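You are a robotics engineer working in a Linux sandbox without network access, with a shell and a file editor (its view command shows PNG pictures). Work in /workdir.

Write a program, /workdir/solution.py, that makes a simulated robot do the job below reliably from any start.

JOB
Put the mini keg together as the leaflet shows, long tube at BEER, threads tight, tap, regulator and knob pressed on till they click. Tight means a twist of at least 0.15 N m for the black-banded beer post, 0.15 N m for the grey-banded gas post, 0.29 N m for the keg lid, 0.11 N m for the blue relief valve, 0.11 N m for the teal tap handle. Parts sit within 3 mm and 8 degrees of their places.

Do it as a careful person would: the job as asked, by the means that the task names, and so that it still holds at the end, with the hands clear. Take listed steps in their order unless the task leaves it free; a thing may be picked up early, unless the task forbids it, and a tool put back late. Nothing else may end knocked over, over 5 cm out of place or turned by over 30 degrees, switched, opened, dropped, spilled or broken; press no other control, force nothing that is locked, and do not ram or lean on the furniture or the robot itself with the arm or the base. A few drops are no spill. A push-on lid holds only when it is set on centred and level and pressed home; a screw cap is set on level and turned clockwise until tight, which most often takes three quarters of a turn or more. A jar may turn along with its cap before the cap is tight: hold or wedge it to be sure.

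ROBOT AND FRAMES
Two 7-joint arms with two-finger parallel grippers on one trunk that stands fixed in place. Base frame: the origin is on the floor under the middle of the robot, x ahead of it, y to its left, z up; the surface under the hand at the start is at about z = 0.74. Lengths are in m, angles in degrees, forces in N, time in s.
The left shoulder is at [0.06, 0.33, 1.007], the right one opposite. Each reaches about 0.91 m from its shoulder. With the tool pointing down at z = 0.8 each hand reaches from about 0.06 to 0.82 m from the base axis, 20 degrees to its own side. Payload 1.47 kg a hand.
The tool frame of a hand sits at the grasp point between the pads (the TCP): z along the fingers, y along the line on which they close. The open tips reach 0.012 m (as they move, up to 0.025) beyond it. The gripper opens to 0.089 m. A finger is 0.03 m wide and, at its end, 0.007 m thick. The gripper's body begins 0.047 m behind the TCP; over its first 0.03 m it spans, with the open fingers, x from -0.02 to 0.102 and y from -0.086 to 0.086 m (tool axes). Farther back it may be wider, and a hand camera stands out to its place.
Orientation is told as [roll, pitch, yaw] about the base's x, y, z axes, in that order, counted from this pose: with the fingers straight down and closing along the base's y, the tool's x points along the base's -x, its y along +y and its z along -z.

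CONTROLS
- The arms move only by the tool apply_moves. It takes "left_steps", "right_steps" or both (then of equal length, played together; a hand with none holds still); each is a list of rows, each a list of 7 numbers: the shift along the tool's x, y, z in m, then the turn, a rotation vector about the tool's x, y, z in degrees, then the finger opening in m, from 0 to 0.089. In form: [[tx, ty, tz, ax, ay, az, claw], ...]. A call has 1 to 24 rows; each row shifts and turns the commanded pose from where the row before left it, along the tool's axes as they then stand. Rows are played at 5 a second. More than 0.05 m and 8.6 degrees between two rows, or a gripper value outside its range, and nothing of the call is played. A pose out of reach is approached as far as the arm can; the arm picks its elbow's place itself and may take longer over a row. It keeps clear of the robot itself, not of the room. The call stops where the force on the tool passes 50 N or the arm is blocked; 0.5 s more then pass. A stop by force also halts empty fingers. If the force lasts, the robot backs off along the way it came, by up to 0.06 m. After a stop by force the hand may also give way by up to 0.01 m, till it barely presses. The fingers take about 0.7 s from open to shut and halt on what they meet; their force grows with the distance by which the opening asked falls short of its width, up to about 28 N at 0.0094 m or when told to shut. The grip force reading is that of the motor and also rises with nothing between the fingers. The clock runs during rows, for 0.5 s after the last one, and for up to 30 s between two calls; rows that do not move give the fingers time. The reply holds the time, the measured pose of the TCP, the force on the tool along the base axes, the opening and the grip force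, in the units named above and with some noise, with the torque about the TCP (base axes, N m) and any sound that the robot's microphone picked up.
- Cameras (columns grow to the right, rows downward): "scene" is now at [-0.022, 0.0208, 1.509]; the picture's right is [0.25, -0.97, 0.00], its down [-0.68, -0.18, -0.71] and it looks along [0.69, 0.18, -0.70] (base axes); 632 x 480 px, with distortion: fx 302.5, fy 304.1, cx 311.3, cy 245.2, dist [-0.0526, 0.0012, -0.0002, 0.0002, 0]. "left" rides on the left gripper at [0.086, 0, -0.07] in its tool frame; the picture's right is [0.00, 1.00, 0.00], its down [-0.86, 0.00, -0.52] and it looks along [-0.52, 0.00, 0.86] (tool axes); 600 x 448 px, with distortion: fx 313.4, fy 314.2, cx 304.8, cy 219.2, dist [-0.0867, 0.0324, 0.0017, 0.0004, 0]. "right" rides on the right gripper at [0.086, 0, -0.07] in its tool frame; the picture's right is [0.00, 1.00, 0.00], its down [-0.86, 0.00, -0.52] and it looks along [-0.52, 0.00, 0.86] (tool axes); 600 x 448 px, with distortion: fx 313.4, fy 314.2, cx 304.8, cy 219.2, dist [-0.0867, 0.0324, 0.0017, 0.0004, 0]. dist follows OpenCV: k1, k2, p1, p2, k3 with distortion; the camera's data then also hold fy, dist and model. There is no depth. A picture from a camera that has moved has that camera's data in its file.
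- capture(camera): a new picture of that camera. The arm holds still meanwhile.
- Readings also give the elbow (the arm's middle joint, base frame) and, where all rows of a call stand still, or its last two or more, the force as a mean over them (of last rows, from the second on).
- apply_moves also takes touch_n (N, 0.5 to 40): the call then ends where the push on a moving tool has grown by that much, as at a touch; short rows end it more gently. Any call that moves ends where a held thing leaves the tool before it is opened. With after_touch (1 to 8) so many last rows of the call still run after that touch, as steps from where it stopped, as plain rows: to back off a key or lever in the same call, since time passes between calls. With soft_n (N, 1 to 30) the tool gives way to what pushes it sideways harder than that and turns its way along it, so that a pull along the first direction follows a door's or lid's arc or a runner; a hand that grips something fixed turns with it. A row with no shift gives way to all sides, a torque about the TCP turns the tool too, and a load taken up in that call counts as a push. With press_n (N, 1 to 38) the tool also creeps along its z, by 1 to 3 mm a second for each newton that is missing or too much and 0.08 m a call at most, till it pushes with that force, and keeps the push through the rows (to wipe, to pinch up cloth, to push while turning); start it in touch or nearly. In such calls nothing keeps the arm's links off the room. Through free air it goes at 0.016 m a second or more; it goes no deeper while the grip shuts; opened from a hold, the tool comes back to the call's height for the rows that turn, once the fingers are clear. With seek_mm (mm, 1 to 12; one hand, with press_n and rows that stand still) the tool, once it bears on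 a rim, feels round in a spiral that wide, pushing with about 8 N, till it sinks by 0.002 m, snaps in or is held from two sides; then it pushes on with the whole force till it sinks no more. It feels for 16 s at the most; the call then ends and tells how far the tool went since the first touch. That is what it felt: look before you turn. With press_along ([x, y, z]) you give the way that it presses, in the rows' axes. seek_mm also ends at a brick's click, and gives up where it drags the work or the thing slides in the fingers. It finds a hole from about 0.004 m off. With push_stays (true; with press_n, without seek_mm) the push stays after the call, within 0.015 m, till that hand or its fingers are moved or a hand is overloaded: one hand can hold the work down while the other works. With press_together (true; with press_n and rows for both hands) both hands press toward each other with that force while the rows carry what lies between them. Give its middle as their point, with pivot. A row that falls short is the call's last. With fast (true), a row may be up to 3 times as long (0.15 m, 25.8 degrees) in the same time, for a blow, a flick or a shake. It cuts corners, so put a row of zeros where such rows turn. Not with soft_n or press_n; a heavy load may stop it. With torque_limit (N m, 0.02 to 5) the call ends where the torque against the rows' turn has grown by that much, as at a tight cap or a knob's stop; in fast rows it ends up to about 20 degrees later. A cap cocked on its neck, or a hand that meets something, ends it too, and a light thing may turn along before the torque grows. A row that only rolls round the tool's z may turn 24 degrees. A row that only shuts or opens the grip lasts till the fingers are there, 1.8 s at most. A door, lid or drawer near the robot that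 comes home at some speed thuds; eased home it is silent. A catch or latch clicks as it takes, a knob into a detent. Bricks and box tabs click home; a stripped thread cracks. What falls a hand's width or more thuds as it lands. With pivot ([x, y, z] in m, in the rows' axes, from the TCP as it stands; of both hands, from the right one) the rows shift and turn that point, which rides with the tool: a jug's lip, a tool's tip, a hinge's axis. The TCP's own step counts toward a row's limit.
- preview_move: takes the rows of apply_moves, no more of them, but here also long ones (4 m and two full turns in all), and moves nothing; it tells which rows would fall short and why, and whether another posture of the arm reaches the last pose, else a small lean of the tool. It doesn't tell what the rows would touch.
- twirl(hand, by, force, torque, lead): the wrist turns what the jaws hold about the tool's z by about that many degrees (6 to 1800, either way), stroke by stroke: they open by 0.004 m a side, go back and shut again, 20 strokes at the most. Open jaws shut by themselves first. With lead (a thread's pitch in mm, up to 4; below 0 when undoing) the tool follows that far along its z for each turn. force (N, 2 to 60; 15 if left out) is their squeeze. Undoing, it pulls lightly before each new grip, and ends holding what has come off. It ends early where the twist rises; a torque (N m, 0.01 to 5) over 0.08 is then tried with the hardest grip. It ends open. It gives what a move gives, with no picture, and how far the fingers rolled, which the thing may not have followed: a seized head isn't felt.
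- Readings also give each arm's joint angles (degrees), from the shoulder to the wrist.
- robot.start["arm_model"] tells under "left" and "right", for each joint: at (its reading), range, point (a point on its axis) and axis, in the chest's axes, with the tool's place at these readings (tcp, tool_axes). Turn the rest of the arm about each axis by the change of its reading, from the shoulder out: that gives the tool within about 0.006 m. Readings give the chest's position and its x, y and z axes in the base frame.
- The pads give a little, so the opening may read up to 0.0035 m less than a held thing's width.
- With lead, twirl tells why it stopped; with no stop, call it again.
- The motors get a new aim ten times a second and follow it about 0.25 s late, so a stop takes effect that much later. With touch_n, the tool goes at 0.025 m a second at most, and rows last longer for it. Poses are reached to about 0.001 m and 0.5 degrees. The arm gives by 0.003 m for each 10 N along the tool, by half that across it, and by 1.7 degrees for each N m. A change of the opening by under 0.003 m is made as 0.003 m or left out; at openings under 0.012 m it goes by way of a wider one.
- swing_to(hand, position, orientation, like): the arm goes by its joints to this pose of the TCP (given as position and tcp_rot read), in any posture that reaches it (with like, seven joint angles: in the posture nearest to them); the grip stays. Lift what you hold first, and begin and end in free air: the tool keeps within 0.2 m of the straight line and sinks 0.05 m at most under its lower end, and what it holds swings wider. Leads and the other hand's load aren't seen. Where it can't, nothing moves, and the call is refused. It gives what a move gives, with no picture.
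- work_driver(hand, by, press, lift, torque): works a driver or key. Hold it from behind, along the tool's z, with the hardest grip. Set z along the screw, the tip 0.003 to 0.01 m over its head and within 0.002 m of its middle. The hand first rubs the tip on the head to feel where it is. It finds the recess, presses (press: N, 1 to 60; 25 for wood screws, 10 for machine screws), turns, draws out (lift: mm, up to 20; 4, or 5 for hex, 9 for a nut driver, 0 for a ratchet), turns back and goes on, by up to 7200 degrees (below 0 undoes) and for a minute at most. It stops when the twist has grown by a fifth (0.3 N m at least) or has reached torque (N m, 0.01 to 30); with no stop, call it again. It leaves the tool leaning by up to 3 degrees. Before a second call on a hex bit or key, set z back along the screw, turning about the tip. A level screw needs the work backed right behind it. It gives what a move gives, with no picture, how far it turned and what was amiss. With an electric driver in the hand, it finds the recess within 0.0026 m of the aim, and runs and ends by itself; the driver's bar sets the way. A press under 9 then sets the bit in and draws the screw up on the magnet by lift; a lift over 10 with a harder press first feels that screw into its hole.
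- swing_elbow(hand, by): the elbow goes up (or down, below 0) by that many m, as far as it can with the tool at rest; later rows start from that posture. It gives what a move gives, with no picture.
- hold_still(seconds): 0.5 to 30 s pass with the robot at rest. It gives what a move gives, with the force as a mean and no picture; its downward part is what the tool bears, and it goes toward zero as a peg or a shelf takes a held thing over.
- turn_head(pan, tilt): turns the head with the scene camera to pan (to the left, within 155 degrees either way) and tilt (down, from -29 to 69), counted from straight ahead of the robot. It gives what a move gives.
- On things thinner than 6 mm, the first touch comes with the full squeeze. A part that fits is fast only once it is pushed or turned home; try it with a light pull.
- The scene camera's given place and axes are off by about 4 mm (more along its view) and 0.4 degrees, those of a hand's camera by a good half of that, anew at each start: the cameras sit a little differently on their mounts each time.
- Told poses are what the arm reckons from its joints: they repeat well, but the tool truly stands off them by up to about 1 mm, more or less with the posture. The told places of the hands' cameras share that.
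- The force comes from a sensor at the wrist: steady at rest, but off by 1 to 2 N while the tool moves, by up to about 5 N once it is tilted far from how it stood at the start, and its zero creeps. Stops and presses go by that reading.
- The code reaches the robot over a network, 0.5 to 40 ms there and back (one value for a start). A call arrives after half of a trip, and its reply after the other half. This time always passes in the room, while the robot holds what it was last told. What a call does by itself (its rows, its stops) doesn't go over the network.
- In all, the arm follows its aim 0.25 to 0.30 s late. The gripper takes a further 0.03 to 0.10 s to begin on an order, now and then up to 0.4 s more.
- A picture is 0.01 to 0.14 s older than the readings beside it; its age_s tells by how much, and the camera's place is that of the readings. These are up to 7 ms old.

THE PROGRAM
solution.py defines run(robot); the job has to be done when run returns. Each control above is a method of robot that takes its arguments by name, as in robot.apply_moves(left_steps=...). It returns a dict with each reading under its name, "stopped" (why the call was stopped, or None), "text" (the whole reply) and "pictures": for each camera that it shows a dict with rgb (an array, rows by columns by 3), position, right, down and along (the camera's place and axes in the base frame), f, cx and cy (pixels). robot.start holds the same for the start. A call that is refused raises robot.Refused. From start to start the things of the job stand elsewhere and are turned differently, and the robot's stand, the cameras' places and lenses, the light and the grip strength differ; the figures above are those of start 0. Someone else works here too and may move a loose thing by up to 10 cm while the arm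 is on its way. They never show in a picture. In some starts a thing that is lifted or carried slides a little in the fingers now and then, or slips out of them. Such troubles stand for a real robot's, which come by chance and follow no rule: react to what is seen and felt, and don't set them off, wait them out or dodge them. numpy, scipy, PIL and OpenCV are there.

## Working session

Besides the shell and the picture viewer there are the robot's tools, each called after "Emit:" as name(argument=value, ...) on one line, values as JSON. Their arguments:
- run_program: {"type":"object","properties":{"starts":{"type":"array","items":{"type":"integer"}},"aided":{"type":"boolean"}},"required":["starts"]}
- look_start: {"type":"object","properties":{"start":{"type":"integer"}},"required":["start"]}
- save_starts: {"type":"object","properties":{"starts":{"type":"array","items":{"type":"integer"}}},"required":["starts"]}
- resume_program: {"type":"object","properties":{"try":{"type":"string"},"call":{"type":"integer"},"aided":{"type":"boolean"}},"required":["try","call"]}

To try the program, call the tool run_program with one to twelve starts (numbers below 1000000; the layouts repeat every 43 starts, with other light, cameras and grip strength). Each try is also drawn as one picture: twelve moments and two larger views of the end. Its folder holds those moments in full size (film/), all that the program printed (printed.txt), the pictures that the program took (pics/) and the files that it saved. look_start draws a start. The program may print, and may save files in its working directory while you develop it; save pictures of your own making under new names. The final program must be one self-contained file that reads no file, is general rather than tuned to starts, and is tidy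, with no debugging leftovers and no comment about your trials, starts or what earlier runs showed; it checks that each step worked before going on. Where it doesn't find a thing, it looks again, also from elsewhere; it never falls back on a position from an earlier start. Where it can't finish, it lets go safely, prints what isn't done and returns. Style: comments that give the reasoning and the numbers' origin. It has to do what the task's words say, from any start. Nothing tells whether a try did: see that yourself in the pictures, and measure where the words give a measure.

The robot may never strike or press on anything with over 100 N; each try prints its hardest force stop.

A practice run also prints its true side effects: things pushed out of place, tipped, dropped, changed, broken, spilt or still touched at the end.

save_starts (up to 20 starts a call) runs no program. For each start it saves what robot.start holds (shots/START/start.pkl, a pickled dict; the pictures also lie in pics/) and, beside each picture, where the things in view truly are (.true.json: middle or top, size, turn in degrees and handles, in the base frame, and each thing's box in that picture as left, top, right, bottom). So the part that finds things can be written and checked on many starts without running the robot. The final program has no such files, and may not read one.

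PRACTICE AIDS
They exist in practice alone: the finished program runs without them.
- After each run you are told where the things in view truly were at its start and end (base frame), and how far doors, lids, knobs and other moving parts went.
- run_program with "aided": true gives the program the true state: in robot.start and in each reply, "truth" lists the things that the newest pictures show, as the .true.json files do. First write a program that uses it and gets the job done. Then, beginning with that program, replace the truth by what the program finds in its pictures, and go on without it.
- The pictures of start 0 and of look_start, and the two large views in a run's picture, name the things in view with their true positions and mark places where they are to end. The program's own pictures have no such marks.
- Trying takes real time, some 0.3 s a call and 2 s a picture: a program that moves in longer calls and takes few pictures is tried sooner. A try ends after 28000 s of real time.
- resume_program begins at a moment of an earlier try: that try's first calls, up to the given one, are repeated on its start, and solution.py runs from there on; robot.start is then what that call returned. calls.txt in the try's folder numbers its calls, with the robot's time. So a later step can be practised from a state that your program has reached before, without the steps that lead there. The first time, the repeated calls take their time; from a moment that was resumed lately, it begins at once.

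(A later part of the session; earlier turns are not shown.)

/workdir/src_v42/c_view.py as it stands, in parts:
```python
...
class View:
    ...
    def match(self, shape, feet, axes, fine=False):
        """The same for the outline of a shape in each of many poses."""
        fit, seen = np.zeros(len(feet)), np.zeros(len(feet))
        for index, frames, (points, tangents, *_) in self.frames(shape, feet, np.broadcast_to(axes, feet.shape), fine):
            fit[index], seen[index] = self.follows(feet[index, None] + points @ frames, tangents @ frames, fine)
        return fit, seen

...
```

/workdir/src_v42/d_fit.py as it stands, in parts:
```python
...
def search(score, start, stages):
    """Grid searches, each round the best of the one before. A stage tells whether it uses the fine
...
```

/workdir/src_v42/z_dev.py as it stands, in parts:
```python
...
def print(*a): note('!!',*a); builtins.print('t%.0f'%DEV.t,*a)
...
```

Emit:
run_program(starts=[109,129,130,131,132,133], aided=true)

```text
start 109: the program ran to its end; ended at 718 s after 407 calls; force stops 0; side effects: none; picture: runs/046_start109/film.png
truly, at the start (base frame, m): long dip tube middle [0.663, 0.305, 0.82], turned -98.0 degrees; poppet middle [0.649, 0.21, 0.772], turned -98.0 degrees; short dip tube middle [0.581, 0.265, 0.759], turned 104.0 degrees; poppet middle [0.642, 0.163, 0.772], turned -98.0 degrees; lid gasket middle [0.434, 0.25, 0.743], turned 103.0 degrees; black-banded beer post middle [0.568, 0.343, 0.76], turned 88.0 degrees; black beer tap middle [0.601, -0.262, 0.772], turned -113.0 degrees; grey-banded gas post middle [0.36, 0.156, 0.76], turned 74.0 degrees; grey gas regulator middle [0.512, -0.397, 0.772], turned 175.0 degrees; keg lid middle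 [0.454, -0.191, 0.749], turned -33.0 degrees; blue relief valve middle [0.458, -0.294, 0.75], turned 88.0 degrees; teal tap handle middle [0.415, -0.034, 0.767], turned 0.0 degrees; yellow pressure knob middle [0.368, -0.236, 0.747], turned -93.0 degrees; mini keg middle [0.55, 0.0, 0.843], turned -90.0 degrees; valve rest middle [0.52, -0.27, 0.745], turned -90.0 degrees
truly, at the end (base frame, m): poppet middle [0.55, -0.068, 0.921], turned -95.0 degrees; lid gasket middle [0.549, 0.0, 0.903], turned 149.0 degrees; black-banded beer post middle [0.549, -0.068, 0.92], turned 100.0 degrees; black beer tap middle [0.533, -0.068, 0.959], turned -90.0 degrees; grey-banded gas post middle [0.551, 0.068, 0.92], turned -177.0 degrees; grey gas regulator middle [0.546, 0.068, 0.958], turned -91.0 degrees; keg lid middle [0.55, 0.0, 0.915], turned -8.0 degrees; blue relief valve middle [0.55, 0.0, 0.929], turned 108.0 degrees; teal tap handle middle [0.549, -0.068, 1.006], turned 111.0 degrees; yellow pressure knob middle [0.551, 0.068, 0.986], turned -168.0 degrees; blue hose plug middle [0.361, 0.598, 0.748], turned 0.0 degrees; knurled bonnet middle [0.41, -0.6, 0.75], turned 90.0 degrees; blue hose plug middle [0.429, 0.598, 0.748], turned 0.0 degrees; blue gas hose middle [0.395, 0.509, 0.744]; worn washer middle [0.41, -0.5, 0.744], turned -90.0 degrees; red hose plug middle [0.476, 0.598, 0.748], turned 0.0 degrees
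real 1119 cpu 72 mem 438

start 129: the program ran to its end; ended at 646 s after 344 calls; force stops 0; side effects: none; picture: runs/046_start129/film.png
truly, at the start (base frame, m): long dip tube middle [0.631, 0.422, 0.82], turned -68.0 degrees; poppet middle [0.666, 0.333, 0.772], turned -68.0 degrees; short dip tube middle [0.806, 0.329, 0.759], turned -164.0 degrees; poppet middle [0.684, 0.288, 0.772], turned -68.0 degrees; lid gasket middle [0.481, 0.47, 0.743], turned -91.0 degrees; black-banded beer post middle [0.494, 0.362, 0.76], turned 5.0 degrees; black beer tap middle [0.675, -0.124, 0.772], turned 134.0 degrees; grey-banded gas post middle [0.434, 0.365, 0.76], turned -41.0 degrees; grey gas regulator middle [0.647, -0.247, 0.772], turned 47.0 degrees; keg lid middle [0.564, -0.087, 0.749], turned 41.0 degrees; blue relief valve middle [0.448, 0.083, 0.75], turned -118.0 degrees; teal tap handle middle [0.417, 0.008, 0.767], turned -8.0 degrees; yellow pressure knob middle [0.472, -0.049, 0.747], turned 163.0 degrees; mini keg middle [0.6, 0.1, 0.843], turned -90.0 degrees; valve rest middle [0.57, -0.17, 0.745], turned -90.0 degrees; tube stand middle [0.658, 0.355, 0.754], turned -68.0 degrees
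truly, at the end (base frame, m): lid gasket middle [0.599, 0.099, 0.903], turned -92.0 degrees; black-banded beer post middle [0.597, 0.031, 0.92], turned 9.0 degrees; black beer tap middle [0.581, 0.031, 0.959], turned -90.0 degrees; grey-banded gas post middle [0.6, 0.167, 0.92], turned 27.0 degrees; grey gas regulator middle [0.595, 0.167, 0.958], turned -88.0 degrees; keg lid middle [0.599, 0.099, 0.915], turned 114.0 degrees; blue relief valve middle [0.599, 0.099, 0.929], turned 36.0 degrees; teal tap handle middle [0.597, 0.031, 1.006], turned 18.0 degrees; yellow pressure knob middle [0.6, 0.167, 0.986], turned 165.0 degrees; blue gas hose middle [0.445, 0.609, 0.744]; knurled bonnet middle [0.46, -0.5, 0.75], turned 90.0 degrees; blue hose plug middle [0.411, 0.699, 0.748], turned 0.0 degrees; blue hose plug middle [0.479, 0.699, 0.748], turned 0.0 degrees; red hose plug middle [0.526, 0.699, 0.748], turned 0.0 degrees; worn washer middle [0.46, -0.4, 0.744], turned -90.0 degrees; red gas hose middle [0.56, 0.609, 0.744]
real 1079 cpu 63 mem 430

start 130: the program ran to its end; ended at 689 s after 380 calls; force stops 0; side effects: none; picture: runs/046_start130/film.png
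truly, at the start (base frame, m): long dip tube middle [0.676, 0.338, 0.82], turned -67.0 degrees; poppet middle [0.713, 0.249, 0.772], turned -67.0 degrees; short dip tube middle [0.704, 0.18, 0.759], turned 6.0 degrees; poppet middle [0.732, 0.205, 0.772], turned -67.0 degrees; lid gasket middle [0.56, 0.244, 0.743], turned -131.0 degrees; black-banded beer post middle [0.774, 0.019, 0.76], turned 49.0 degrees; black beer tap middle [0.676, -0.108, 0.772], turned 85.0 degrees; grey-banded gas post middle [0.419, 0.013, 0.76], turned -97.0 degrees; grey gas regulator middle [0.61, -0.137, 0.772], turned 3.0 degrees; keg lid middle [0.773, -0.123, 0.749], turned -39.0 degrees; blue relief valve middle [0.426, -0.205, 0.75], turned -98.0 degrees; teal tap handle middle [0.685, -0.221, 0.767], turned 60.0 degrees; yellow pressure knob middle [0.491, -0.24, 0.747], turned -19.0 degrees; valve rest middle [0.57, -0.22, 0.745], turned -90.0 degrees; blue hose plug middle [0.411, 0.649, 0.748], turned 0.0 degrees; worn washer middle [0.46, -0.45, 0.744], turned -90.0 degrees
truly, at the end (base frame, m): poppet middle [0.601, -0.017, 0.921], turned -67.0 degrees; lid gasket middle [0.6, 0.05, 0.903], turned -129.0 degrees; black-banded beer post middle [0.601, -0.018, 0.92], turned 102.0 degrees; black beer tap middle [0.584, -0.018, 0.959], turned -90.0 degrees; grey-banded gas post middle [0.6, 0.118, 0.92], turned -46.0 degrees; grey gas regulator middle [0.595, 0.118, 0.958], turned -90.0 degrees; keg lid middle [0.6, 0.05, 0.915], turned 9.0 degrees; blue relief valve middle [0.6, 0.05, 0.929], turned -155.0 degrees; teal tap handle middle [0.601, -0.018, 1.006], turned 74.0 degrees; yellow pressure knob middle [0.6, 0.118, 0.986], turned -71.0 degrees; blue hose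 plug middle [0.411, 0.649, 0.748], turned 0.0 degrees; blue gas hose middle [0.445, 0.559, 0.744]; knurled bonnet middle [0.46, -0.55, 0.75], turned 90.0 degrees; blue hose plug middle [0.479, 0.649, 0.748], turned 0.0 degrees; worn washer middle [0.46, -0.45, 0.744], turned -90.0 degrees; red hose plug middle [0.526, 0.649, 0.748], turned 0.0 degrees
real 1106 cpu 64 mem 434

start 131: the program ran to its end; ended at 837 s after 482 calls; force stops 0; side effects: none; picture: runs/046_start131/film.png
truly, at the start (base frame, m): long dip tube middle [0.696, 0.306, 0.82], turned -101.0 degrees; poppet middle [0.678, 0.212, 0.772], turned -101.0 degrees; short dip tube middle [0.667, 0.102, 0.759], turned -91.0 degrees; poppet middle [0.669, 0.165, 0.772], turned -101.0 degrees; lid gasket middle [0.562, 0.207, 0.743], turned -52.0 degrees; black-banded beer post middle [0.814, 0.259, 0.76], turned 111.0 degrees; black beer tap middle [0.754, -0.206, 0.772], turned 123.0 degrees; grey-banded gas post middle [0.554, 0.106, 0.76], turned 50.0 degrees; grey gas regulator middle [0.711, -0.399, 0.772], turned -54.0 degrees; keg lid middle [0.621, -0.209, 0.749], turned -111.0 degrees; blue relief valve middle [0.48, 0.003, 0.75], turned 71.0 degrees; teal tap handle middle [0.457, -0.095, 0.767], turned -50.0 degrees; yellow pressure knob middle [0.527, -0.414, 0.747], turned 106.0 degrees; blue hose plug middle [0.461, 0.549, 0.748], turned 0.0 degrees; blue hose plug middle [0.529, 0.549, 0.748], turned 0.0 degrees; blue gas hose middle [0.495, 0.459, 0.744]
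truly, at the end (base frame, m): poppet middle [0.645, -0.125, 0.921], turned -96.0 degrees; lid gasket middle [0.647, -0.056, 0.903], turned -53.0 degrees; black-banded beer post middle [0.645, -0.125, 0.92], turned 123.0 degrees; black beer tap middle [0.628, -0.124, 0.959], turned -92.0 degrees; grey-banded gas post middle [0.65, 0.011, 0.92], turned 68.0 degrees; grey gas regulator middle [0.645, 0.012, 0.958], turned -92.0 degrees; keg lid middle [0.647, -0.057, 0.915], turned 70.0 degrees; blue relief valve middle [0.647, -0.057, 0.929], turned 101.0 degrees; teal tap handle middle [0.645, -0.125, 1.006], turned -53.0 degrees; yellow pressure knob middle [0.65, 0.011, 0.986], turned 67.0 degrees; blue hose plug middle [0.461, 0.549, 0.748], turned 0.0 degrees; knurled bonnet middle [0.51, -0.65, 0.75], turned 90.0 degrees; worn washer middle [0.51, -0.55, 0.744], turned -90.0 degrees; blue hose plug middle [0.529, 0.549, 0.748], turned 0.0 degrees; blue gas hose middle [0.495, 0.459, 0.744]; red hose plug middle [0.576, 0.549, 0.748], turned 0.0 degrees
real 1471 cpu 178 mem 693

start 132: the program ran to its end; ended at 929 s after 499 calls; force stops 0; side effects: none; picture: runs/046_start132/film.png
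truly, at the start (base frame, m): long dip tube middle [0.517, 0.354, 0.82], turned -70.0 degrees; poppet middle [0.55, 0.263, 0.772], turned -70.0 degrees; short dip tube middle [0.603, 0.435, 0.759], turned 154.0 degrees; poppet middle [0.566, 0.218, 0.772], turned -70.0 degrees; lid gasket middle [0.385, 0.221, 0.743], turned -34.0 degrees; black-banded beer post middle [0.394, 0.078, 0.76], turned 176.0 degrees; black beer tap middle [0.702, -0.032, 0.772], turned 29.0 degrees; grey-banded gas post middle [0.766, 0.401, 0.76], turned -159.0 degrees; grey gas regulator middle [0.708, -0.261, 0.772], turned 10.0 degrees; keg lid middle [0.565, -0.129, 0.749], turned -72.0 degrees; blue relief valve middle [0.409, -0.206, 0.75], turned -14.0 degrees; teal tap handle middle [0.664, -0.103, 0.767], turned -63.0 degrees; yellow pressure knob middle [0.363, -0.165, 0.747], turned -70.0 degrees; mini keg middle [0.55, 0.05, 0.843], turned -90.0 degrees; tube stand middle [0.541, 0.286, 0.754], turned -70.0 degrees; valve rest middle [0.52, -0.22, 0.745], turned -90.0 degrees
truly, at the end (base frame, m): lid gasket middle [0.547, 0.057, 0.903], turned 16.0 degrees; black-banded beer post middle [0.546, -0.011, 0.92], turned 75.0 degrees; black beer tap middle [0.53, -0.011, 0.959], turned -90.0 degrees; grey-banded gas post middle [0.546, 0.125, 0.92], turned -152.0 degrees; grey gas regulator middle [0.541, 0.125, 0.958], turned -90.0 degrees; keg lid middle [0.546, 0.057, 0.915], turned -56.0 degrees; blue relief valve middle [0.546, 0.057, 0.929], turned 32.0 degrees; teal tap handle middle [0.546, -0.011, 1.006], turned -51.0 degrees; yellow pressure knob middle [0.546, 0.125, 0.986], turned -40.0 degrees; knurled bonnet middle [0.41, -0.55, 0.75], turned 90.0 degrees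; blue hose plug middle [0.361, 0.649, 0.748], turned 0.0 degrees; blue gas hose middle [0.395, 0.559, 0.744]; blue hose plug middle [0.429, 0.649, 0.748], turned 0.0 degrees; worn washer middle [0.41, -0.45, 0.744], turned -90.0 degrees; red hose plug middle [0.476, 0.649, 0.748], turned 0.0 degrees; red gas hose middle [0.51, 0.559, 0.744]
t587 regulator: the fingers shut to 0 mm
t746 regulator: it has tipped in the fingers
real 1489 cpu 78 mem 439

start 133: the program ran to its end; ended at 742 s after 416 calls; force stops 0; side effects: none; picture: runs/046_start133/film.png
truly, at the start (base frame, m): long dip tube middle [0.546, 0.334, 0.82], turned -83.0 degrees; poppet middle [0.558, 0.238, 0.772], turned -83.0 degrees; short dip tube middle [0.708, 0.191, 0.759], turned 43.0 degrees; poppet middle [0.563, 0.191, 0.772], turned -83.0 degrees; lid gasket middle [0.372, 0.007, 0.743], turned 172.0 degrees; black beer tap middle [0.56, -0.149, 0.772], turned -84.0 degrees; grey-banded gas post middle [0.763, 0.209, 0.76], turned -144.0 degrees; grey gas regulator middle [0.615, -0.235, 0.772], turned -152.0 degrees; keg lid middle [0.473, -0.348, 0.749], turned -99.0 degrees; blue relief valve middle [0.42, -0.213, 0.75], turned -38.0 degrees; teal tap handle middle [0.343, -0.141, 0.767], turned -110.0 degrees; yellow pressure knob middle [0.488, -0.209, 0.747], turned 22.0 degrees; mini keg middle [0.55, 0.0, 0.843], turned -90.0 degrees; valve rest middle [0.52, -0.27, 0.745], turned -90.0 degrees; tube stand middle [0.555, 0.262, 0.754], turned -83.0 degrees; new washer middle [0.51, -0.5, 0.756], turned -90.0 degrees
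truly, at the end (base frame, m): long dip tube middle [0.533, -0.052, 0.844], turned -82.0 degrees; poppet middle [0.537, 0.083, 0.921], turned -84.0 degrees; poppet middle [0.533, -0.051, 0.921], turned -85.0 degrees; lid gasket middle [0.534, 0.017, 0.903], turned 156.0 degrees; black-banded beer post middle [0.533, -0.052, 0.92], turned 169.0 degrees; black beer tap middle [0.516, -0.052, 0.959], turned -91.0 degrees; grey-banded gas post middle [0.536, 0.084, 0.92], turned 55.0 degrees; grey gas regulator middle [0.532, 0.084, 0.958], turned -94.0 degrees; keg lid middle [0.534, 0.016, 0.915], turned -106.0 degrees; blue relief valve middle [0.534, 0.016, 0.929], turned -13.0 degrees; teal tap handle middle [0.533, -0.052, 1.006], turned -83.0 degrees; yellow pressure knob middle [0.536, 0.084, 0.986], turned 75.0 degrees; blue hose plug middle [0.361, 0.599, 0.748], turned 0.0 degrees; knurled bonnet middle [0.41, -0.6, 0.75], turned 90.0 degrees; blue hose plug middle [0.429, 0.599, 0.748], turned 0.0 degrees; blue gas hose middle [0.395, 0.509, 0.744]
t286 no plan beer post [ 0.132 -0.019  0.74 ]
t314 no plan beer post [ 0.153 -0.022  0.74 ]
real 1148 cpu 82 mem 433
```

```bash
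cd /workdir && grep -n -E "== plan|SET|CHECK|TRUE|CAUGHT|TIGHT|FINISH|!!" runs/046_start131/log.txt | cut -c1-170; awk '/^#[0-9]+ t/{t=substr($2,2)+0; if(t-p>12) print p,t,$0; p=t}' runs/046_start131/log.txt | cut -c1-150
```

```text
37:== plan long tube left cost 3.6 tilt 25 width 14 pick [  0.6954   0.3077   0.914  322.5     25.    ] place [  0.6493  -0.116    0.9425 322.5     25.    ]
86:      SET False aim err [-3.5  0.5] foot z 0.9123
106:      SET True aim err [-0.5  0.3] foot z 0.7762
112:      TRUE [-1.5  0.9  0. ] tilt 0 yaw -104.0
113:      CHECK long tube [0.5 0.5 0. ] 0
114:== plan short tube left cost 3.1 tilt -20 width 14 pick [  0.6682   0.103    0.7996  82.5    -20.    ] place [  0.6501   0.0172   0.9421 217.5    -20.    ]
129:      SET True aim err [0.5 0.9] foot z 0.8826
135:      TRUE [-1.  -0.2  0. ] tilt 0 yaw 52.0
136:      CHECK short tube [0. 0. 0.] 0
137:== plan poppet left cost 5.2 tilt 15 width 12 pick [  0.6696   0.166    0.798  315.      15.    ] place [  0.6508  -0.1174   0.947  322.5     15.    ]
157:      SET True aim err [ 0.7 -0. ] foot z 0.9091
163:      TRUE [-0.3  0.7  0. ] tilt 0 yaw -93.0
164:      CHECK poppet [ 1.  -0.5  0. ] 0
165:== plan poppet left cost 4.3 tilt 5 width 12 pick [  0.6802   0.2127   0.7961 330.       5.    ] place [  0.6515   0.0182   0.9451 330.       5.    ]
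185:      SET True aim err [1.4 0.2] foot z 0.9093
191:      TRUE [ 0.2 -0.2  0. ] tilt 0 yaw -101.0
192:      CHECK poppet [0.5 0.5 1. ] 0
193:== plan gas post left cost 1.3 tilt 0 width 25 pick [ 0.5541  0.1055  0.7754 67.5     0.    ] place [ 0.6508  0.0182  0.9399 90.      0.    ]
207:      SET True aim err [0.1 1.9] foot z 0.9046
212:      CAUGHT True
229:      TIGHT True gas post 0.223 turned 1067
235:      TRUE [-1.5  0.3  0. ] tilt 0 yaw 71.0
236:      CHECK gas post [-0.5  0.5  0. ] 0
237:== plan beer post left cost 3.2 tilt 25 width 25 pick [  0.8134   0.2607   0.7794 330.      25.    ] place [  0.6493  -0.1158   0.9439 322.5     25.    ]
251:      SET True aim err [ 0.2 -8.4] foot z 0.9044
256:      CAUGHT True
281:      TIGHT False beer post 0.022 turned 511
296:      TIGHT True beer post 0.199 turned 1050
302:      TRUE [-0.6  0.   0. ] tilt 0 yaw 124.0
303:      CHECK beer post [ 0. -1.  1.] 0
304:== plan gasket left cost 3.4 tilt 0 width 10 pick [ 0.5473  0.2247  0.7675 37.5     0.    ] place [ 0.6321 -0.0358  0.9425 37.5     0.    ]
317:      SET True aim err [-0.8 -0.1] foot z 0.9152
323:      TRUE [-2.6  0.   0. ] tilt 0 yaw -52.0
324:      CHECK gasket [-1.6 -0.1  0. ] 0
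325:== plan lid right cost 2.3 tilt -5 width 58 pick [  0.6205  -0.2087   0.765  300.      -5.    ] place [  0.6489  -0.0555   0.938  127.5     -5.    ]
340:      SET True aim err [1.3 1. ] foot z 0.9117
345:      CAUGHT True
365:      TIGHT False lid 0.061 turned 385
383:      TIGHT False lid 0.040 turned 614
400:      TIGHT False lid 0.059 turned 627
415:      TIGHT True lid 0.394 turned 1028
421:      TRUE [-0.2 -0.3  0. ] tilt 0 yaw 71.0
422:      CHECK lid [-0.5  0.   0. ] 0
423:== plan valve right cost 1.7 tilt 0 width 21 pick [ 0.4808  0.0022  0.7725 30.      0.    ] place [ 0.6472 -0.0547  0.9545 52.5     0.    ]
435:      SET True aim err [ 0.5 -0. ] foot z 0.9224
440:      CAUGHT True
466:      TIGHT True valve 0.131 turned 1064
472:      TRUE [-0.  -0.4  0. ] tilt 0 yaw 102.0
473:      CHECK valve [-0.5 -0.5  0. ] 0
474:== plan tap right cost 2.1 tilt 0 width 27 pick [   0.7414   -0.2145    0.7828 -145.        0.    ] place [ 0.6457 -0.1226  0.9708 -1.0902  0.    ]
489:      SET True aim err [ 1.8 -1.4] foot z 0.9279
498:      TRUE [-0.3 -0.3  0. ] tilt 0 yaw -92.0
499:      CHECK tap [-0.5  0.   0. ] 0
500:== plan regulator right cost 1.5 tilt 10 width 28 pick [   0.716    -0.3958    0.785  -325.       10.    ] place [ 0.6492  0.0127  0.973  -1.6602 10.    ]
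512:      SET True aim err [0.3 0.2] foot z 0.9280
521:      TRUE [ 0.3 -0.3  0. ] tilt 0 yaw -92.0
522:      CHECK regulator [0. 0. 0.] 0
523:== plan handle right cost 0.4 tilt 0 width 26 pick [ 0.4574 -0.0958  0.7909 60.      0.    ] place [ 0.645  -0.1238  1.0364 45.      0.    ]
535:      SET True aim err [ 1.5 -0.4] foot z 0.9827
540:      CAUGHT True
561:      TIGHT True handle 0.149 turned 1062
567:      TRUE [ 0.  -0.9  0. ] tilt 0 yaw -53.0
568:      CHECK handle [0. 0. 1.] 0
569:== plan knob right cost 2.7 tilt 10 width 28 pick [ 0.5273 -0.4152  0.77   60.     10.    ] place [ 0.6497  0.0118  1.01   30.     10.    ]
582:      SET True aim err [ 0.3 -0.2] foot z 0.9798
591:      TRUE [-0.  -0.7  0. ] tilt 0 yaw 67.0
592:      CHECK knob [0. 0. 0.] 0
48.2 80.8 #36 t80.8 l fly n10 fast=1.0 0.6954 0.3076 0.9489 h-37.5 t25.2 F-0.2,0.5,0.0  g27.9/0 q3=2 q7=-55 
357.8 375.4 #205 t375.4 l press n1 press_=8.0,seek_m=4.0 0.6422 -0.1203 0.9441 h-37.6 t27.8 F9.9,-6.2,4.6 T-0.17,-0.26,-0.06 g23.9/28 q3=9 q7=5  the l
```

```bash
cd /workdir && awk '/== plan regulator/{f=1} /== plan handle/{f=0} f' runs/046_start132/log.txt | grep -v -E " fly | pic .* sweep" | cut -c1-200
```

```text
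== plan regulator right cost 2.1 tilt -10 width 28 pick [  0.7063  -0.2565   0.785  -80.     -10.    ] place [   0.5455    0.1253    0.973  -179.9656  -10.    ]
#305   pic 049 approach regulator
      confirm err [0.3 0.4 0. ] nose -1.0 moved 1.0
#306 t585.9 r descend n15 touch_=5.0 0.7070 -0.2557 0.7848 h-81.1 t-10.2 F0.2,-0.5,0.4  g42.5/0 q3=-12 q7=73 
#307 t587.0 r grasp n1  0.7070 -0.2558 0.7849 h-81.1 t-10.2 F0.2,-0.5,0.4  g0.0/22 q3=-12 q7=73 
!! regulator: the fingers shut to 0 mm
#308 t588.0 r let_go n1  0.7070 -0.2558 0.7848 h-81.1 t-10.2 F0.2,-0.6,0.4  g12.0/0 q3=-12 q7=73 
#309 t589.2 r rise n3  0.7068 -0.2567 0.8248 h-81.1 t-10.2 F0.1,-0.7,0.1  g12.0/0 q3=-12 q7=74 
#311   pic 050 view_keg regulator
      keg [0.5456 0.0574 0.0344] err [-0.4  0.4] yaw -90.0
      CHECK regulator None 0
stock [('regulator', [0.706, -0.168, 0.74], 0), ('handle', [0.664, -0.102, 0.74], 0), ('knob', [0.362, -0.164, 0.74], 0)] keg [0.5456 0.0574 0.0344] leaflet [0.786  0.0745 0.5   ]
stock [('regulator', [0.706, -0.168, 0.74], 0), ('handle', [0.664, -0.102, 0.74], 0), ('knob', [0.362, -0.164, 0.74], 0)] keg [0.5456 0.0574 0.0344] leaflet [0.786  0.0745 0.5   ]
== plan regulator right cost 2.7 tilt 5 width 28 pick [   0.7062   -0.1683    0.784  -258.        5.    ] place [   0.5457    0.1254    0.972  -359.9656    5.    ]
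#347   pic 067 approach regulator
      confirm err [-0.1  0.4  0. ] nose -1.0 moved 1.0
#348 t646.1 r descend n15 touch_=5.0 0.7070 -0.1674 0.7838 h101.2 t5.1 F-0.1,-0.6,0.5  g41.5/0 q3=-6 q7=-95 
#349 t647.6 r grasp n1  0.7070 -0.1674 0.7838 h101.2 t5.1 F-0.3,-0.7,0.6  g27.5/28 q3=-6 q7=-95 
#350 t648.6 r rise n2  0.7070 -0.1672 0.8180 h101.2 t5.1 F-0.4,-0.4,-0.5  g28.0/13 q3=-6 q7=-94 
#353   pic 068 sight regulator
      sight: in hand moved [0. 0. 0.] lean 0.0 0.0 keg moved [-0.2 -0.4] site [0.5 0.3] true-believed [ -0.8   0.3 -22.6] tilt 27
#354 t656.6 r set_on n6  0.5476 0.1250 1.0022 h0.0 t5.4 F-2.9,-3.0,13.9  g28.0/28 q3=-21 q7=39 
#355 t658.1 r lower n11 touch_=7.0 0.5475 0.1253 1.0021 h0.0 t5.5 F-0.4,-0.8,0.6  g28.0/28 q3=-20 q7=39 row 5: 
#356 t675.3 r press n1 press_=8.0,seek_m=4.0 0.5470 0.1259 1.0019 h0.6 t5.6 F0.7,0.7,6.1 T0.26,-0.07,0.01 g28.0/28 q3=-19 q7=39  the right tool went since the first touch: [-0.0006, 0.0005, -0.0001]
#357 t676.2 r press n2  0.5473 0.1259 1.0019 h0.2 t5.3 F-0.1,0.0,4.3 T0.20,-0.04,0.02 g28.0/28 q3=-19 q7=39 
      SET False aim err [-0.9  0.7] foot z 0.9581
#358 t677.0 r seat n1  0.5473 0.1258 1.0019 h0.2 t5.3 F0.0,0.0,4.1  g28.0/28 q3=-19 q7=39 
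#359 t677.8 r seat n1 touch_=7.0 0.5473 0.1258 1.0019 h0.2 t5.3 F0.1,0.1,4.1  g28.0/28 q3=-19 q7=39 
#361   pic 069 view_keg regulator
      keg [ 0.5453  0.0573 -0.0856] err [-0.7  0.3] yaw -90.0
#363   pic 070 sight regulator
      sight: in hand moved [0. 0. 0.] lean -0.1 0.0 keg moved [ 0.  -0.6] site [0.1 0.2] true-believed [ -1.5   0.2 -21.9] tilt 22
#364 t685.2 r set_on n6  0.5464 0.1252 1.0022 h0.2 t5.5 F-2.9,-3.6,14.2  g28.0/28 q3=-18 q7=39 
#365 t686.8 r lower n11 touch_=7.0 0.5471 0.1263 1.0018 h0.2 t5.4 F-0.6,-1.2,0.4  g28.0/27 q3=-18 q7=40 row 5: 
#366 t703.9 r press n1 press_=8.0,seek_m=4.0 0.5465 0.1256 1.0007 h1.1 t5.1 F-1.6,-2.5,7.0 T0.01,0.05,0.01 g27.5/28 q3=-17 q7=39  the right tool went since the first touch: [-0.0002, -0.0003, -0.0011]
#367 t704.9 r press n2  0.5463 0.1257 1.0007 h-0.0 t5.2 F-0.7,-2.0,4.6 T0.06,-0.05,0.02 g27.5/27 q3=-17 q7=40 
      SET False aim err [-0.1  0.5] foot z 0.9569
#368 t705.6 r seat n1  0.5463 0.1257 1.0007 h-0.0 t5.2 F-0.7,-2.0,4.6  g27.5/27 q3=-17 q7=40 
#369 t706.4 r seat n1 touch_=7.0 0.5463 0.1257 1.0007 h-0.0 t5.2 F-0.7,-2.0,4.7  g27.5/28 q3=-17 q7=40 
#371   pic 071 sight regulator
      sight: in hand moved [0. 0. 0.] lean -0.0 0.0 keg moved [-0.3 -0.1] site [0.4 0.2] true-believed [ -0.5  -0.  -21.2] tilt 25
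#372 t709.6 r set_on n5  0.5494 0.1238 1.0009 h-0.1 t5.5 F-2.4,-3.0,12.8  g27.5/28 q3=-16 q7=40 
#373 t711.2 r lower n11 touch_=7.0 0.5498 0.1252 1.0008 h-0.0 t5.1 F-0.2,-0.2,0.6  g27.5/28 q3=-16 q7=40 row 5: 
#374 t719.0 r press n1 press_=8.0,seek_m=4.0 0.5422 0.1320 1.0005 h0.0 t5.4 F-0.7,0.2,7.2 T0.19,0.00,0.01 g27.5/28 q3=-16 q7=41  the right tool went since the first touch: [-0.0073, 0.0069, -0.0002]
#375 t719.9 r press n2  0.5421 0.1322 1.0005 h0.1 t5.4 F0.3,0.7,4.7 T0.23,-0.01,0.02 g27.5/28 q3=-16 q7=41 
      SET False aim err [3.9 7.3] foot z 0.9567
#376 t720.7 r seat n1  0.5421 0.1322 1.0005 h0.1 t5.4 F0.0,0.4,4.8  g27.5/28 q3=-16 q7=41 
#377 t721.5 r seat n1 touch_=7.0 0.5421 0.1321 1.0005 h0.1 t5.4 F0.0,0.4,4.8  g27.5/28 q3=-16 q7=41 
#379   pic 072 sight regulator
      sight: in hand moved [0. 0. 0.] lean 0.3 0.0 keg moved [0.4 0.2] site [0.4 0.4] true-believed [ -0.2   0.2 -21.7] tilt 27
#380 t724.7 r set_on n5  0.5441 0.1248 1.0004 h0.0 t5.2 F-3.2,-3.5,11.6  g27.5/28 q3=-15 q7=40 
#381 t726.2 r lower n11 touch_=7.0 0.5440 0.1252 1.0004 h0.1 t5.3 F-0.5,-1.0,0.5  g27.5/27 q3=-15 q7=41 row 5: 
#382 t737.2 r press n1 press_=8.0,seek_m=4.0 0.5386 0.1233 0.9873 h0.3 t5.0 F-0.3,-0.5,1.1 T0.18,-0.05,0.01 g27.5/28 q3=-14 q7=40 row 1: it sank and bears again, or is held from two sides the right to
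#383 t738.2 r press n2  0.5387 0.1233 0.9873 h0.3 t5.0 F-0.1,-0.7,0.6 T0.17,-0.04,0.01 g27.5/28 q3=-14 q7=40 
      SET False aim err [8. 0.] foot z 0.9435
#384 t739.0 r seat n1  0.5387 0.1233 0.9873 h0.3 t5.0 F-0.1,-0.8,0.4  g27.5/28 q3=-14 q7=40 
#385 t740.1 r seat n3 touch_=7.0 0.5375 0.1242 0.9919 h0.4 t4.8 F-0.8,1.8,-0.6  g27.5/28 q3=-14 q7=41 
#387   pic 073 view_keg regulator
      keg [0.5455 0.0576 0.0344] err [-0.5  0.6] yaw -90.0
#389   pic 074 sight regulator
      sight: in hand moved [5.6 0.  7.3] lean -12.1 0.0 keg moved [-0.3 -0.8] site [0.4 0.2] true-believed [ -0.6   0.6 -12.8] tilt 19
!! regulator: it has tipped in the fingers
#392 t754.0 r lower n7 touch_=6.0 0.7061 -0.1629 0.7969 h101.1 t-7.0 F-0.2,-0.7,-0.5  g27.5/28 q3=-4 q7=-82 
#393 t755.1 r lower n10 touch_=2.5 0.7063 -0.1629 0.7969 h101.1 t-7.0 F-0.1,-0.6,0.4  g27.5/28 q3=-4 q7=-82 row 3: 
#394 t756.1 r release n1  0.7063 -0.1629 0.7969 h101.1 t-7.0 F-0.3,-0.5,0.1  g37.5/0 q3=-4 q7=-82 
#395 t757.4 r rise n4  0.7061 -0.1632 0.8571 h101.1 t-7.0 F-0.2,-0.9,0.0  g37.5/0 q3=-4 q7=-83 
#396 t758.4 r let_go n1  0.7060 -0.1632 0.8567 h101.1 t-7.0 F-0.2,-0.7,0.2  g49.5/0 q3=-4 q7=-83 
#397 t759.6 r rise n3  0.7060 -0.1635 0.8965 h101.1 t-7.0 F-0.2,-0.7,-0.2  g49.5/0 q3=-3 q7=-83 
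#399   pic 075 view_keg regulator
      keg [ 0.5457  0.0576 -0.0856] err [-0.3  0.6] yaw -90.0
      CHECK regulator None 0
#411 t778.7 l swing_elbow n0 by=0.3 0.6200 0.1870 1.0245 h-0.2 t22.0 F-0.3,-0.1,0.4  g0.0/23 q3=56 q7=27 
#414 t781.4 l swing_elbow n0 by=0.3 0.6005 0.3973 1.0219 h0.2 t22.1 F0.0,0.1,0.5  g0.0/22 q3=41 q7=-13 
stock [('regulator', [0.706, -0.165, 0.74], 0), ('handle', [0.663, -0.103, 0.74], 0), ('knob', [0.363, -0.162, 0.74], 0)] keg [ 0.5457  0.0576 -0.0856] leaflet [0.786  0.0745 0.5   ]
== plan regulator right cost 3.3 tilt 5 width 28 pick [   0.7055   -0.1647    0.784  -246.        5.    ] place [ 0.546   0.1256  0.972  -0.0856  5.    ]
#419 t788.7 l swing_elbow n0 by=0.3 0.4300 0.1586 1.0227 h0.1 t22.0 F0.0,0.0,0.2  g0.0/23 q3=17 q7=28 
#421 t792.9 r swing_elbow n0 by=0.3 0.3401 -0.5796 1.1000 h-29.9 t-0.2 F-0.5,-0.7,0.1  g0.0/22 q3=-24 q7=-3 
#423   pic 084 approach regulator
      confirm err [-0.3  0.6  0. ] nose 0.0 moved 2.0
#424 t800.2 r descend n15 touch_=5.0 0.7083 -0.1663 0.7841 h111.9 t4.9 F0.0,-0.8,0.3  g42.0/0 q3=-2 q7=-103 
#425 t801.1 r grasp n1  0.7083 -0.1663 0.7843 h111.9 t4.9 F0.0,-0.5,0.4  g27.5/28 q3=-2 q7=-103 
#426 t802.1 r rise n2  0.7077 -0.1665 0.8196 h111.9 t4.9 F-0.2,-0.9,-1.0  g27.5/28 q3=-2 q7=-102 
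#429   pic 085 sight regulator
      sight: in hand moved [-1.   0.  -0.1] lean 1.0 0.0 keg moved [-0.3 -1.1] site [0.5 0.4] true-believed [0.1 0.4 0.2] tilt 0
#430 t810.7 r set_on n6  0.5447 0.1253 0.9905 h-0.1 t6.0 F-0.5,-0.9,-0.6  g27.5/27 q3=-15 q7=41 
#431 t813.4 r lower n11 touch_=7.0 0.5444 0.1253 0.9722 h-0.1 t5.8 F-4.0,-0.9,4.8  g27.5/28 q3=-14 q7=41 
      SET True aim err [0.4 0.5] foot z 0.9279
#432 t815.6 r press n8 press_=26.0 0.5442 0.1254 0.9707 h-0.1 t6.6 F-10.8,-7.0,25.1 T-0.20,0.16,-0.03 g27.5/28 q3=-14 q7=41  heard: snap
#433 t816.6 r press n2  0.5441 0.1252 0.9707 h-0.1 t6.7 F-3.0,-1.1,13.8 T0.03,0.02,0.01 g27.5/28 q3=-14 q7=42 
#434 t817.5 r press n2  0.5441 0.1254 0.9707 h-0.2 t6.7 F-1.4,0.2,9.1 T0.26,-0.03,0.01 g27.5/28 q3=-14 q7=42 
#435 t818.9 r release n1  0.5441 0.1253 0.9708 h-0.2 t6.7 F-0.4,-0.9,0.1  g37.5/0 q3=-14 q7=42 
#436 t820.3 r rise n4  0.5442 0.1238 1.0210 h-0.2 t5.9 F-0.2,-0.9,-0.3  g37.5/0 q3=-14 q7=41 
#438   pic 086 view_keg regulator
      keg [0.5456 0.0575 0.0344] err [-0.4  0.5] yaw -90.0
      TRUE [-0.  -0.5  0. ] tilt 0 yaw -90.0
      CHECK regulator [0.5 0.  0. ] 0
```

```bash
cd /workdir && cat > tmp/t112.py <<'E'
import glob,re
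import numpy as np
for f in sorted(glob.glob('runs/0[234]*_*/log.txt')):
    kind=pic=None; weak=[]
    for l in open(f):
        m=re.match(r'== plan (.*?) (left|right) cost \S+ tilt (\S+)',l)
        if m: kind=m[1]+' t'+m[3]; first=True
        m=re.match(r'#\d+ +pic (\d+) sight',l)
        if m: pic=m[1]
        m=re.search(r'in hand moved \[(.*?)\] lean (\S+) (\S+).*true-believed \[(.*?)\] tilt (\d+)',l)
        if m and first:
            first=False
            mv=np.array(m[1].split(),float); e=np.array(m[4].split(),float)
            if np.linalg.norm(mv)>3 or np.linalg.norm(e)>4 or int(m[5])>5: print(f.split('/')[1],pic,kind,'moved',mv,'lean',m[2],m[3],'err',e,'tilt',m[5])
E
python3 tmp/t112.py | grep -v -E "^02[0-4]" | tail -60
```

```text
027_start13 017 long tube t10 moved [-0.7  3.3 -0.2] lean 0.3 -1.3 err [ 0.  -1.3  0.7] tilt 1
027_start19 017 long tube t20 moved [0.3 4.  0.1] lean 0.2 -1.6 err [ 0.4 -0.7 -0.2] tilt 1
027_start2 069 poppet t15 moved [-3.5  0.   2.2] lean 3.0 0.0 err [4.  0.1 3. ] tilt 0
028_start19 034 beer post t15 moved [-1.2  0.   0.9] lean 7.0 0.0 err [-1.1 -0.4 -3.6] tilt 8
029_start3 029 gas post t10 moved [0.1 0.  4.8] lean 1.5 0.0 err [ 2.1 -0.2  1.9] tilt 2
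029_start3 037 gasket t-5 moved [0. 0. 0.] lean 0.0 -0.0 err [ 14.5   0.8 -19.4] tilt 24
029_start3 050 gasket t-5 moved [1.  0.  1.1] lean -0.0 0.0 err [ 9.4  1.8 -3.2] tilt 18
029_start6 085 lid t0 moved [ 0.6  0.  -0. ] lean 1.0 0.0 err [-2.1  0.1 -5.6] tilt 1
030_start10 017 long tube t5 moved [ 0.2  3.6 -0. ] lean -0.6 -1.5 err [-0.1 -1.3  0.3] tilt 1
030_start10 020 short tube t0 moved [0. 0. 0.] lean 0.0 0.0 err [-0.4 -0.6 37.9] tilt 1
030_start11 020 short tube t-20 moved [-3.1  0.1  1.1] lean -0.4 -0.1 err [-0.3  0.6  0.7] tilt 0
030_start9 022 short tube t15 moved [-2.6  5.3 -1.1] lean 2.4 -8.4 err [ 1.7 -1.7 -0.7] tilt 1
033_start17 070 lid t55 moved [-2.1  0.  -4.5] lean 23.5 0.0 err [  0.2  -0.8 -12.5] tilt 22
033_start17 081 lid t50 moved [-2.8  0.  -3.4] lean -0.1 0.0 err [  6.3   0.1 -19.2] tilt 45
033_start17 094 lid t-20 moved [ 0.3  0.  -0.1] lean 1.0 0.0 err [ 2.2  0.6 -0.4] tilt 180
033_start17 112 lid t-20 moved [1.4 0.  3.1] lean 4.0 0.0 err [ 2.6  0.5 -3.7] tilt 175
033_start17 130 lid t0 moved [-0.4  0.  -0. ] lean -1.0 0.0 err [ 1.2  0.  -0.3] tilt 180
033_start17 149 lid t0 moved [-0.3  0.  -0. ] lean -1.6 0.0 err [ 0.2  0.3 -0.3] tilt 180
033_start4 057 valve t-5 moved [1.6 0.  0.9] lean -3.0 0.0 err [-1.6  0.3  0.7] tilt 179
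033_start4 075 valve t-5 moved [1.6 0.  0.7] lean -3.0 0.0 err [-2.4 -0.1  0.3] tilt 180
033_start4 093 valve t-5 moved [1.3 0.  0.7] lean -1.6 0.0 err [-2.3 -0.4  1. ] tilt 180
033_start4 111 valve t-5 moved [1.7 0.  1.1] lean -3.0 0.0 err [-1.8 -0.5  1.3] tilt 179
033_start4 129 valve t-10 moved [1.6 0.  1.6] lean -1.5 0.0 err [-2.6 -0.4  0.3] tilt 180
033_start4 147 valve t-10 moved [1.4 0.  1. ] lean -1.6 0.0 err [-2.1  0.1  1.4] tilt 180
033_start4 165 valve t-10 moved [1.4 0.  1. ] lean -1.4 0.0 err [-2.3 -0.3  1.6] tilt 180
033_start4 183 valve t-10 moved [1.2 0.  0.2] lean -1.5 0.0 err [-3.3  0.4  0.1] tilt 180
034_start20 069 gasket t0 moved [0. 0. 0.] lean -0.0 0.0 err [ 0.7 -1.2 -0.3] tilt 180
034_start23 066 gasket t0 moved [-0.1  0.  -0. ] lean 1.0 0.0 err [0.2 0.7 0.4] tilt 179
034_start23 103 valve t0 moved [1.2 0.  3. ] lean -0.5 0.0 err [-0.2 -0.6 -1.4] tilt 0
035_start0 036 long tube t64 moved [-3.9 -0.6 -8.5] lean 3.4 0.3 err [5.9 0.2 0. ] tilt 0
035_start30 053 poppet t0 moved [0. 0. 0.] lean -0.0 -0.0 err [-3.4 -0.6  3.9] tilt 69
036_start44 077 gasket t0 moved [ 5.7  0.  -2.6] lean -48.0 0.0 err [-5.6 -0.4 -6.3] tilt 21
037_start45 017 long tube t25 moved [-3.6 -0.7 -1.7] lean 0.7 0.3 err [ 0.8 -0.9 -0.3] tilt 1
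038_start51 111 gasket t0 moved [0. 0. 0.] lean 0.0 0.0 err [ 0.4 -0.3  0.4] tilt 179
038_start54 027 long tube t15 moved [-3.6  7.6 -1.2] lean 1.9 -3.1 err [-0.1 -0.7 -0.8] tilt 3
038_start54 030 short tube t-20 moved [-2.9 -0.3  1. ] lean 2.0 0.5 err [ 0.5 -0.4  0.3] tilt 3
038_start58 111 lid t45 moved [0.2 0.  0.2] lean 2.3 0.0 err [ 0.5  0.2 -8.4] tilt 16
038_start59 139 valve t0 moved [0. 0. 0.] lean 0.1 0.0 err [-0.6  0.9 -6.1] tilt 37
038_start59 152 valve t0 moved [-0.2  0.  -0. ] lean 0.1 0.0 err [-1.3  0.8 -5.5] tilt 38
039_start65 023 poppet t0 moved [-14.    0.   -4.9] lean 48.0 0.0 err [ 6.5 -0.  -1.4] tilt 0
040_start96 032 beer post t-5 moved [2.1 0.  2.7] lean -2.9 0.0 err [ 2.3 -0.   0.1] tilt 4
041_start100 017 long tube t5 moved [-0.2  3.  -0. ] lean -0.1 -1.2 err [ 1.3 -1.6 -0.7] tilt 0
041_start101 093 gasket t0 moved [-0.2  0.  -0. ] lean 1.5 0.0 err [-0.1 -0.2  0.8] tilt 179
041_start102 017 long tube t0 moved [-1.  3. -0.] lean 0.5 -1.2 err [ 0.8 -0.3 -0. ] tilt 1
041_start99 040 short tube t50 moved [ 3.6 -0.   4. ] lean -8.4 0.1 err [-3.1 -0.  -0.4] tilt 2
044_start106 040 lid t0 moved [1.1 0.  5.5] lean 1.5 0.0 err [-2.3  0.  -1.4] tilt 0
044_start109 077 handle t-20 moved [-1.4  0.   0.5] lean -1.9 0.0 err [3.7 0.1 2.3] tilt 1
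044_start112 017 long tube t20 moved [-0.4  3.3 -0.2] lean 0.3 -1.3 err [ 0.  -0.7 -0.5] tilt 1
044_start114 017 long tube t20 moved [ 4.7 -0.7  1.6] lean -1.9 0.3 err [-2.1 -0.1 -0.3] tilt 0
044_start115 049 gasket t0 moved [-0.1  0.  -0. ] lean 0.5 0.0 err [-0.1  0.3  0.5] tilt 179
045_start105 017 long tube t20 moved [0.6 3.  0.2] lean -0.1 -1.2 err [-0.3  0.4  0.2] tilt 1
045_start109 052 handle t-20 moved [-1.9  0.   0.7] lean -1.0 0.0 err [4.  0.7 1.2] tilt 3
046_start131 017 long tube t25 moved [-3.9  0.3 -1.9] lean 1.7 -0.1 err [ 1.5  0.7 -0.1] tilt 0
046_start132 068 regulator t5 moved [0. 0. 0.] lean 0.0 0.0 err [ -0.8   0.3 -22.6] tilt 27
```

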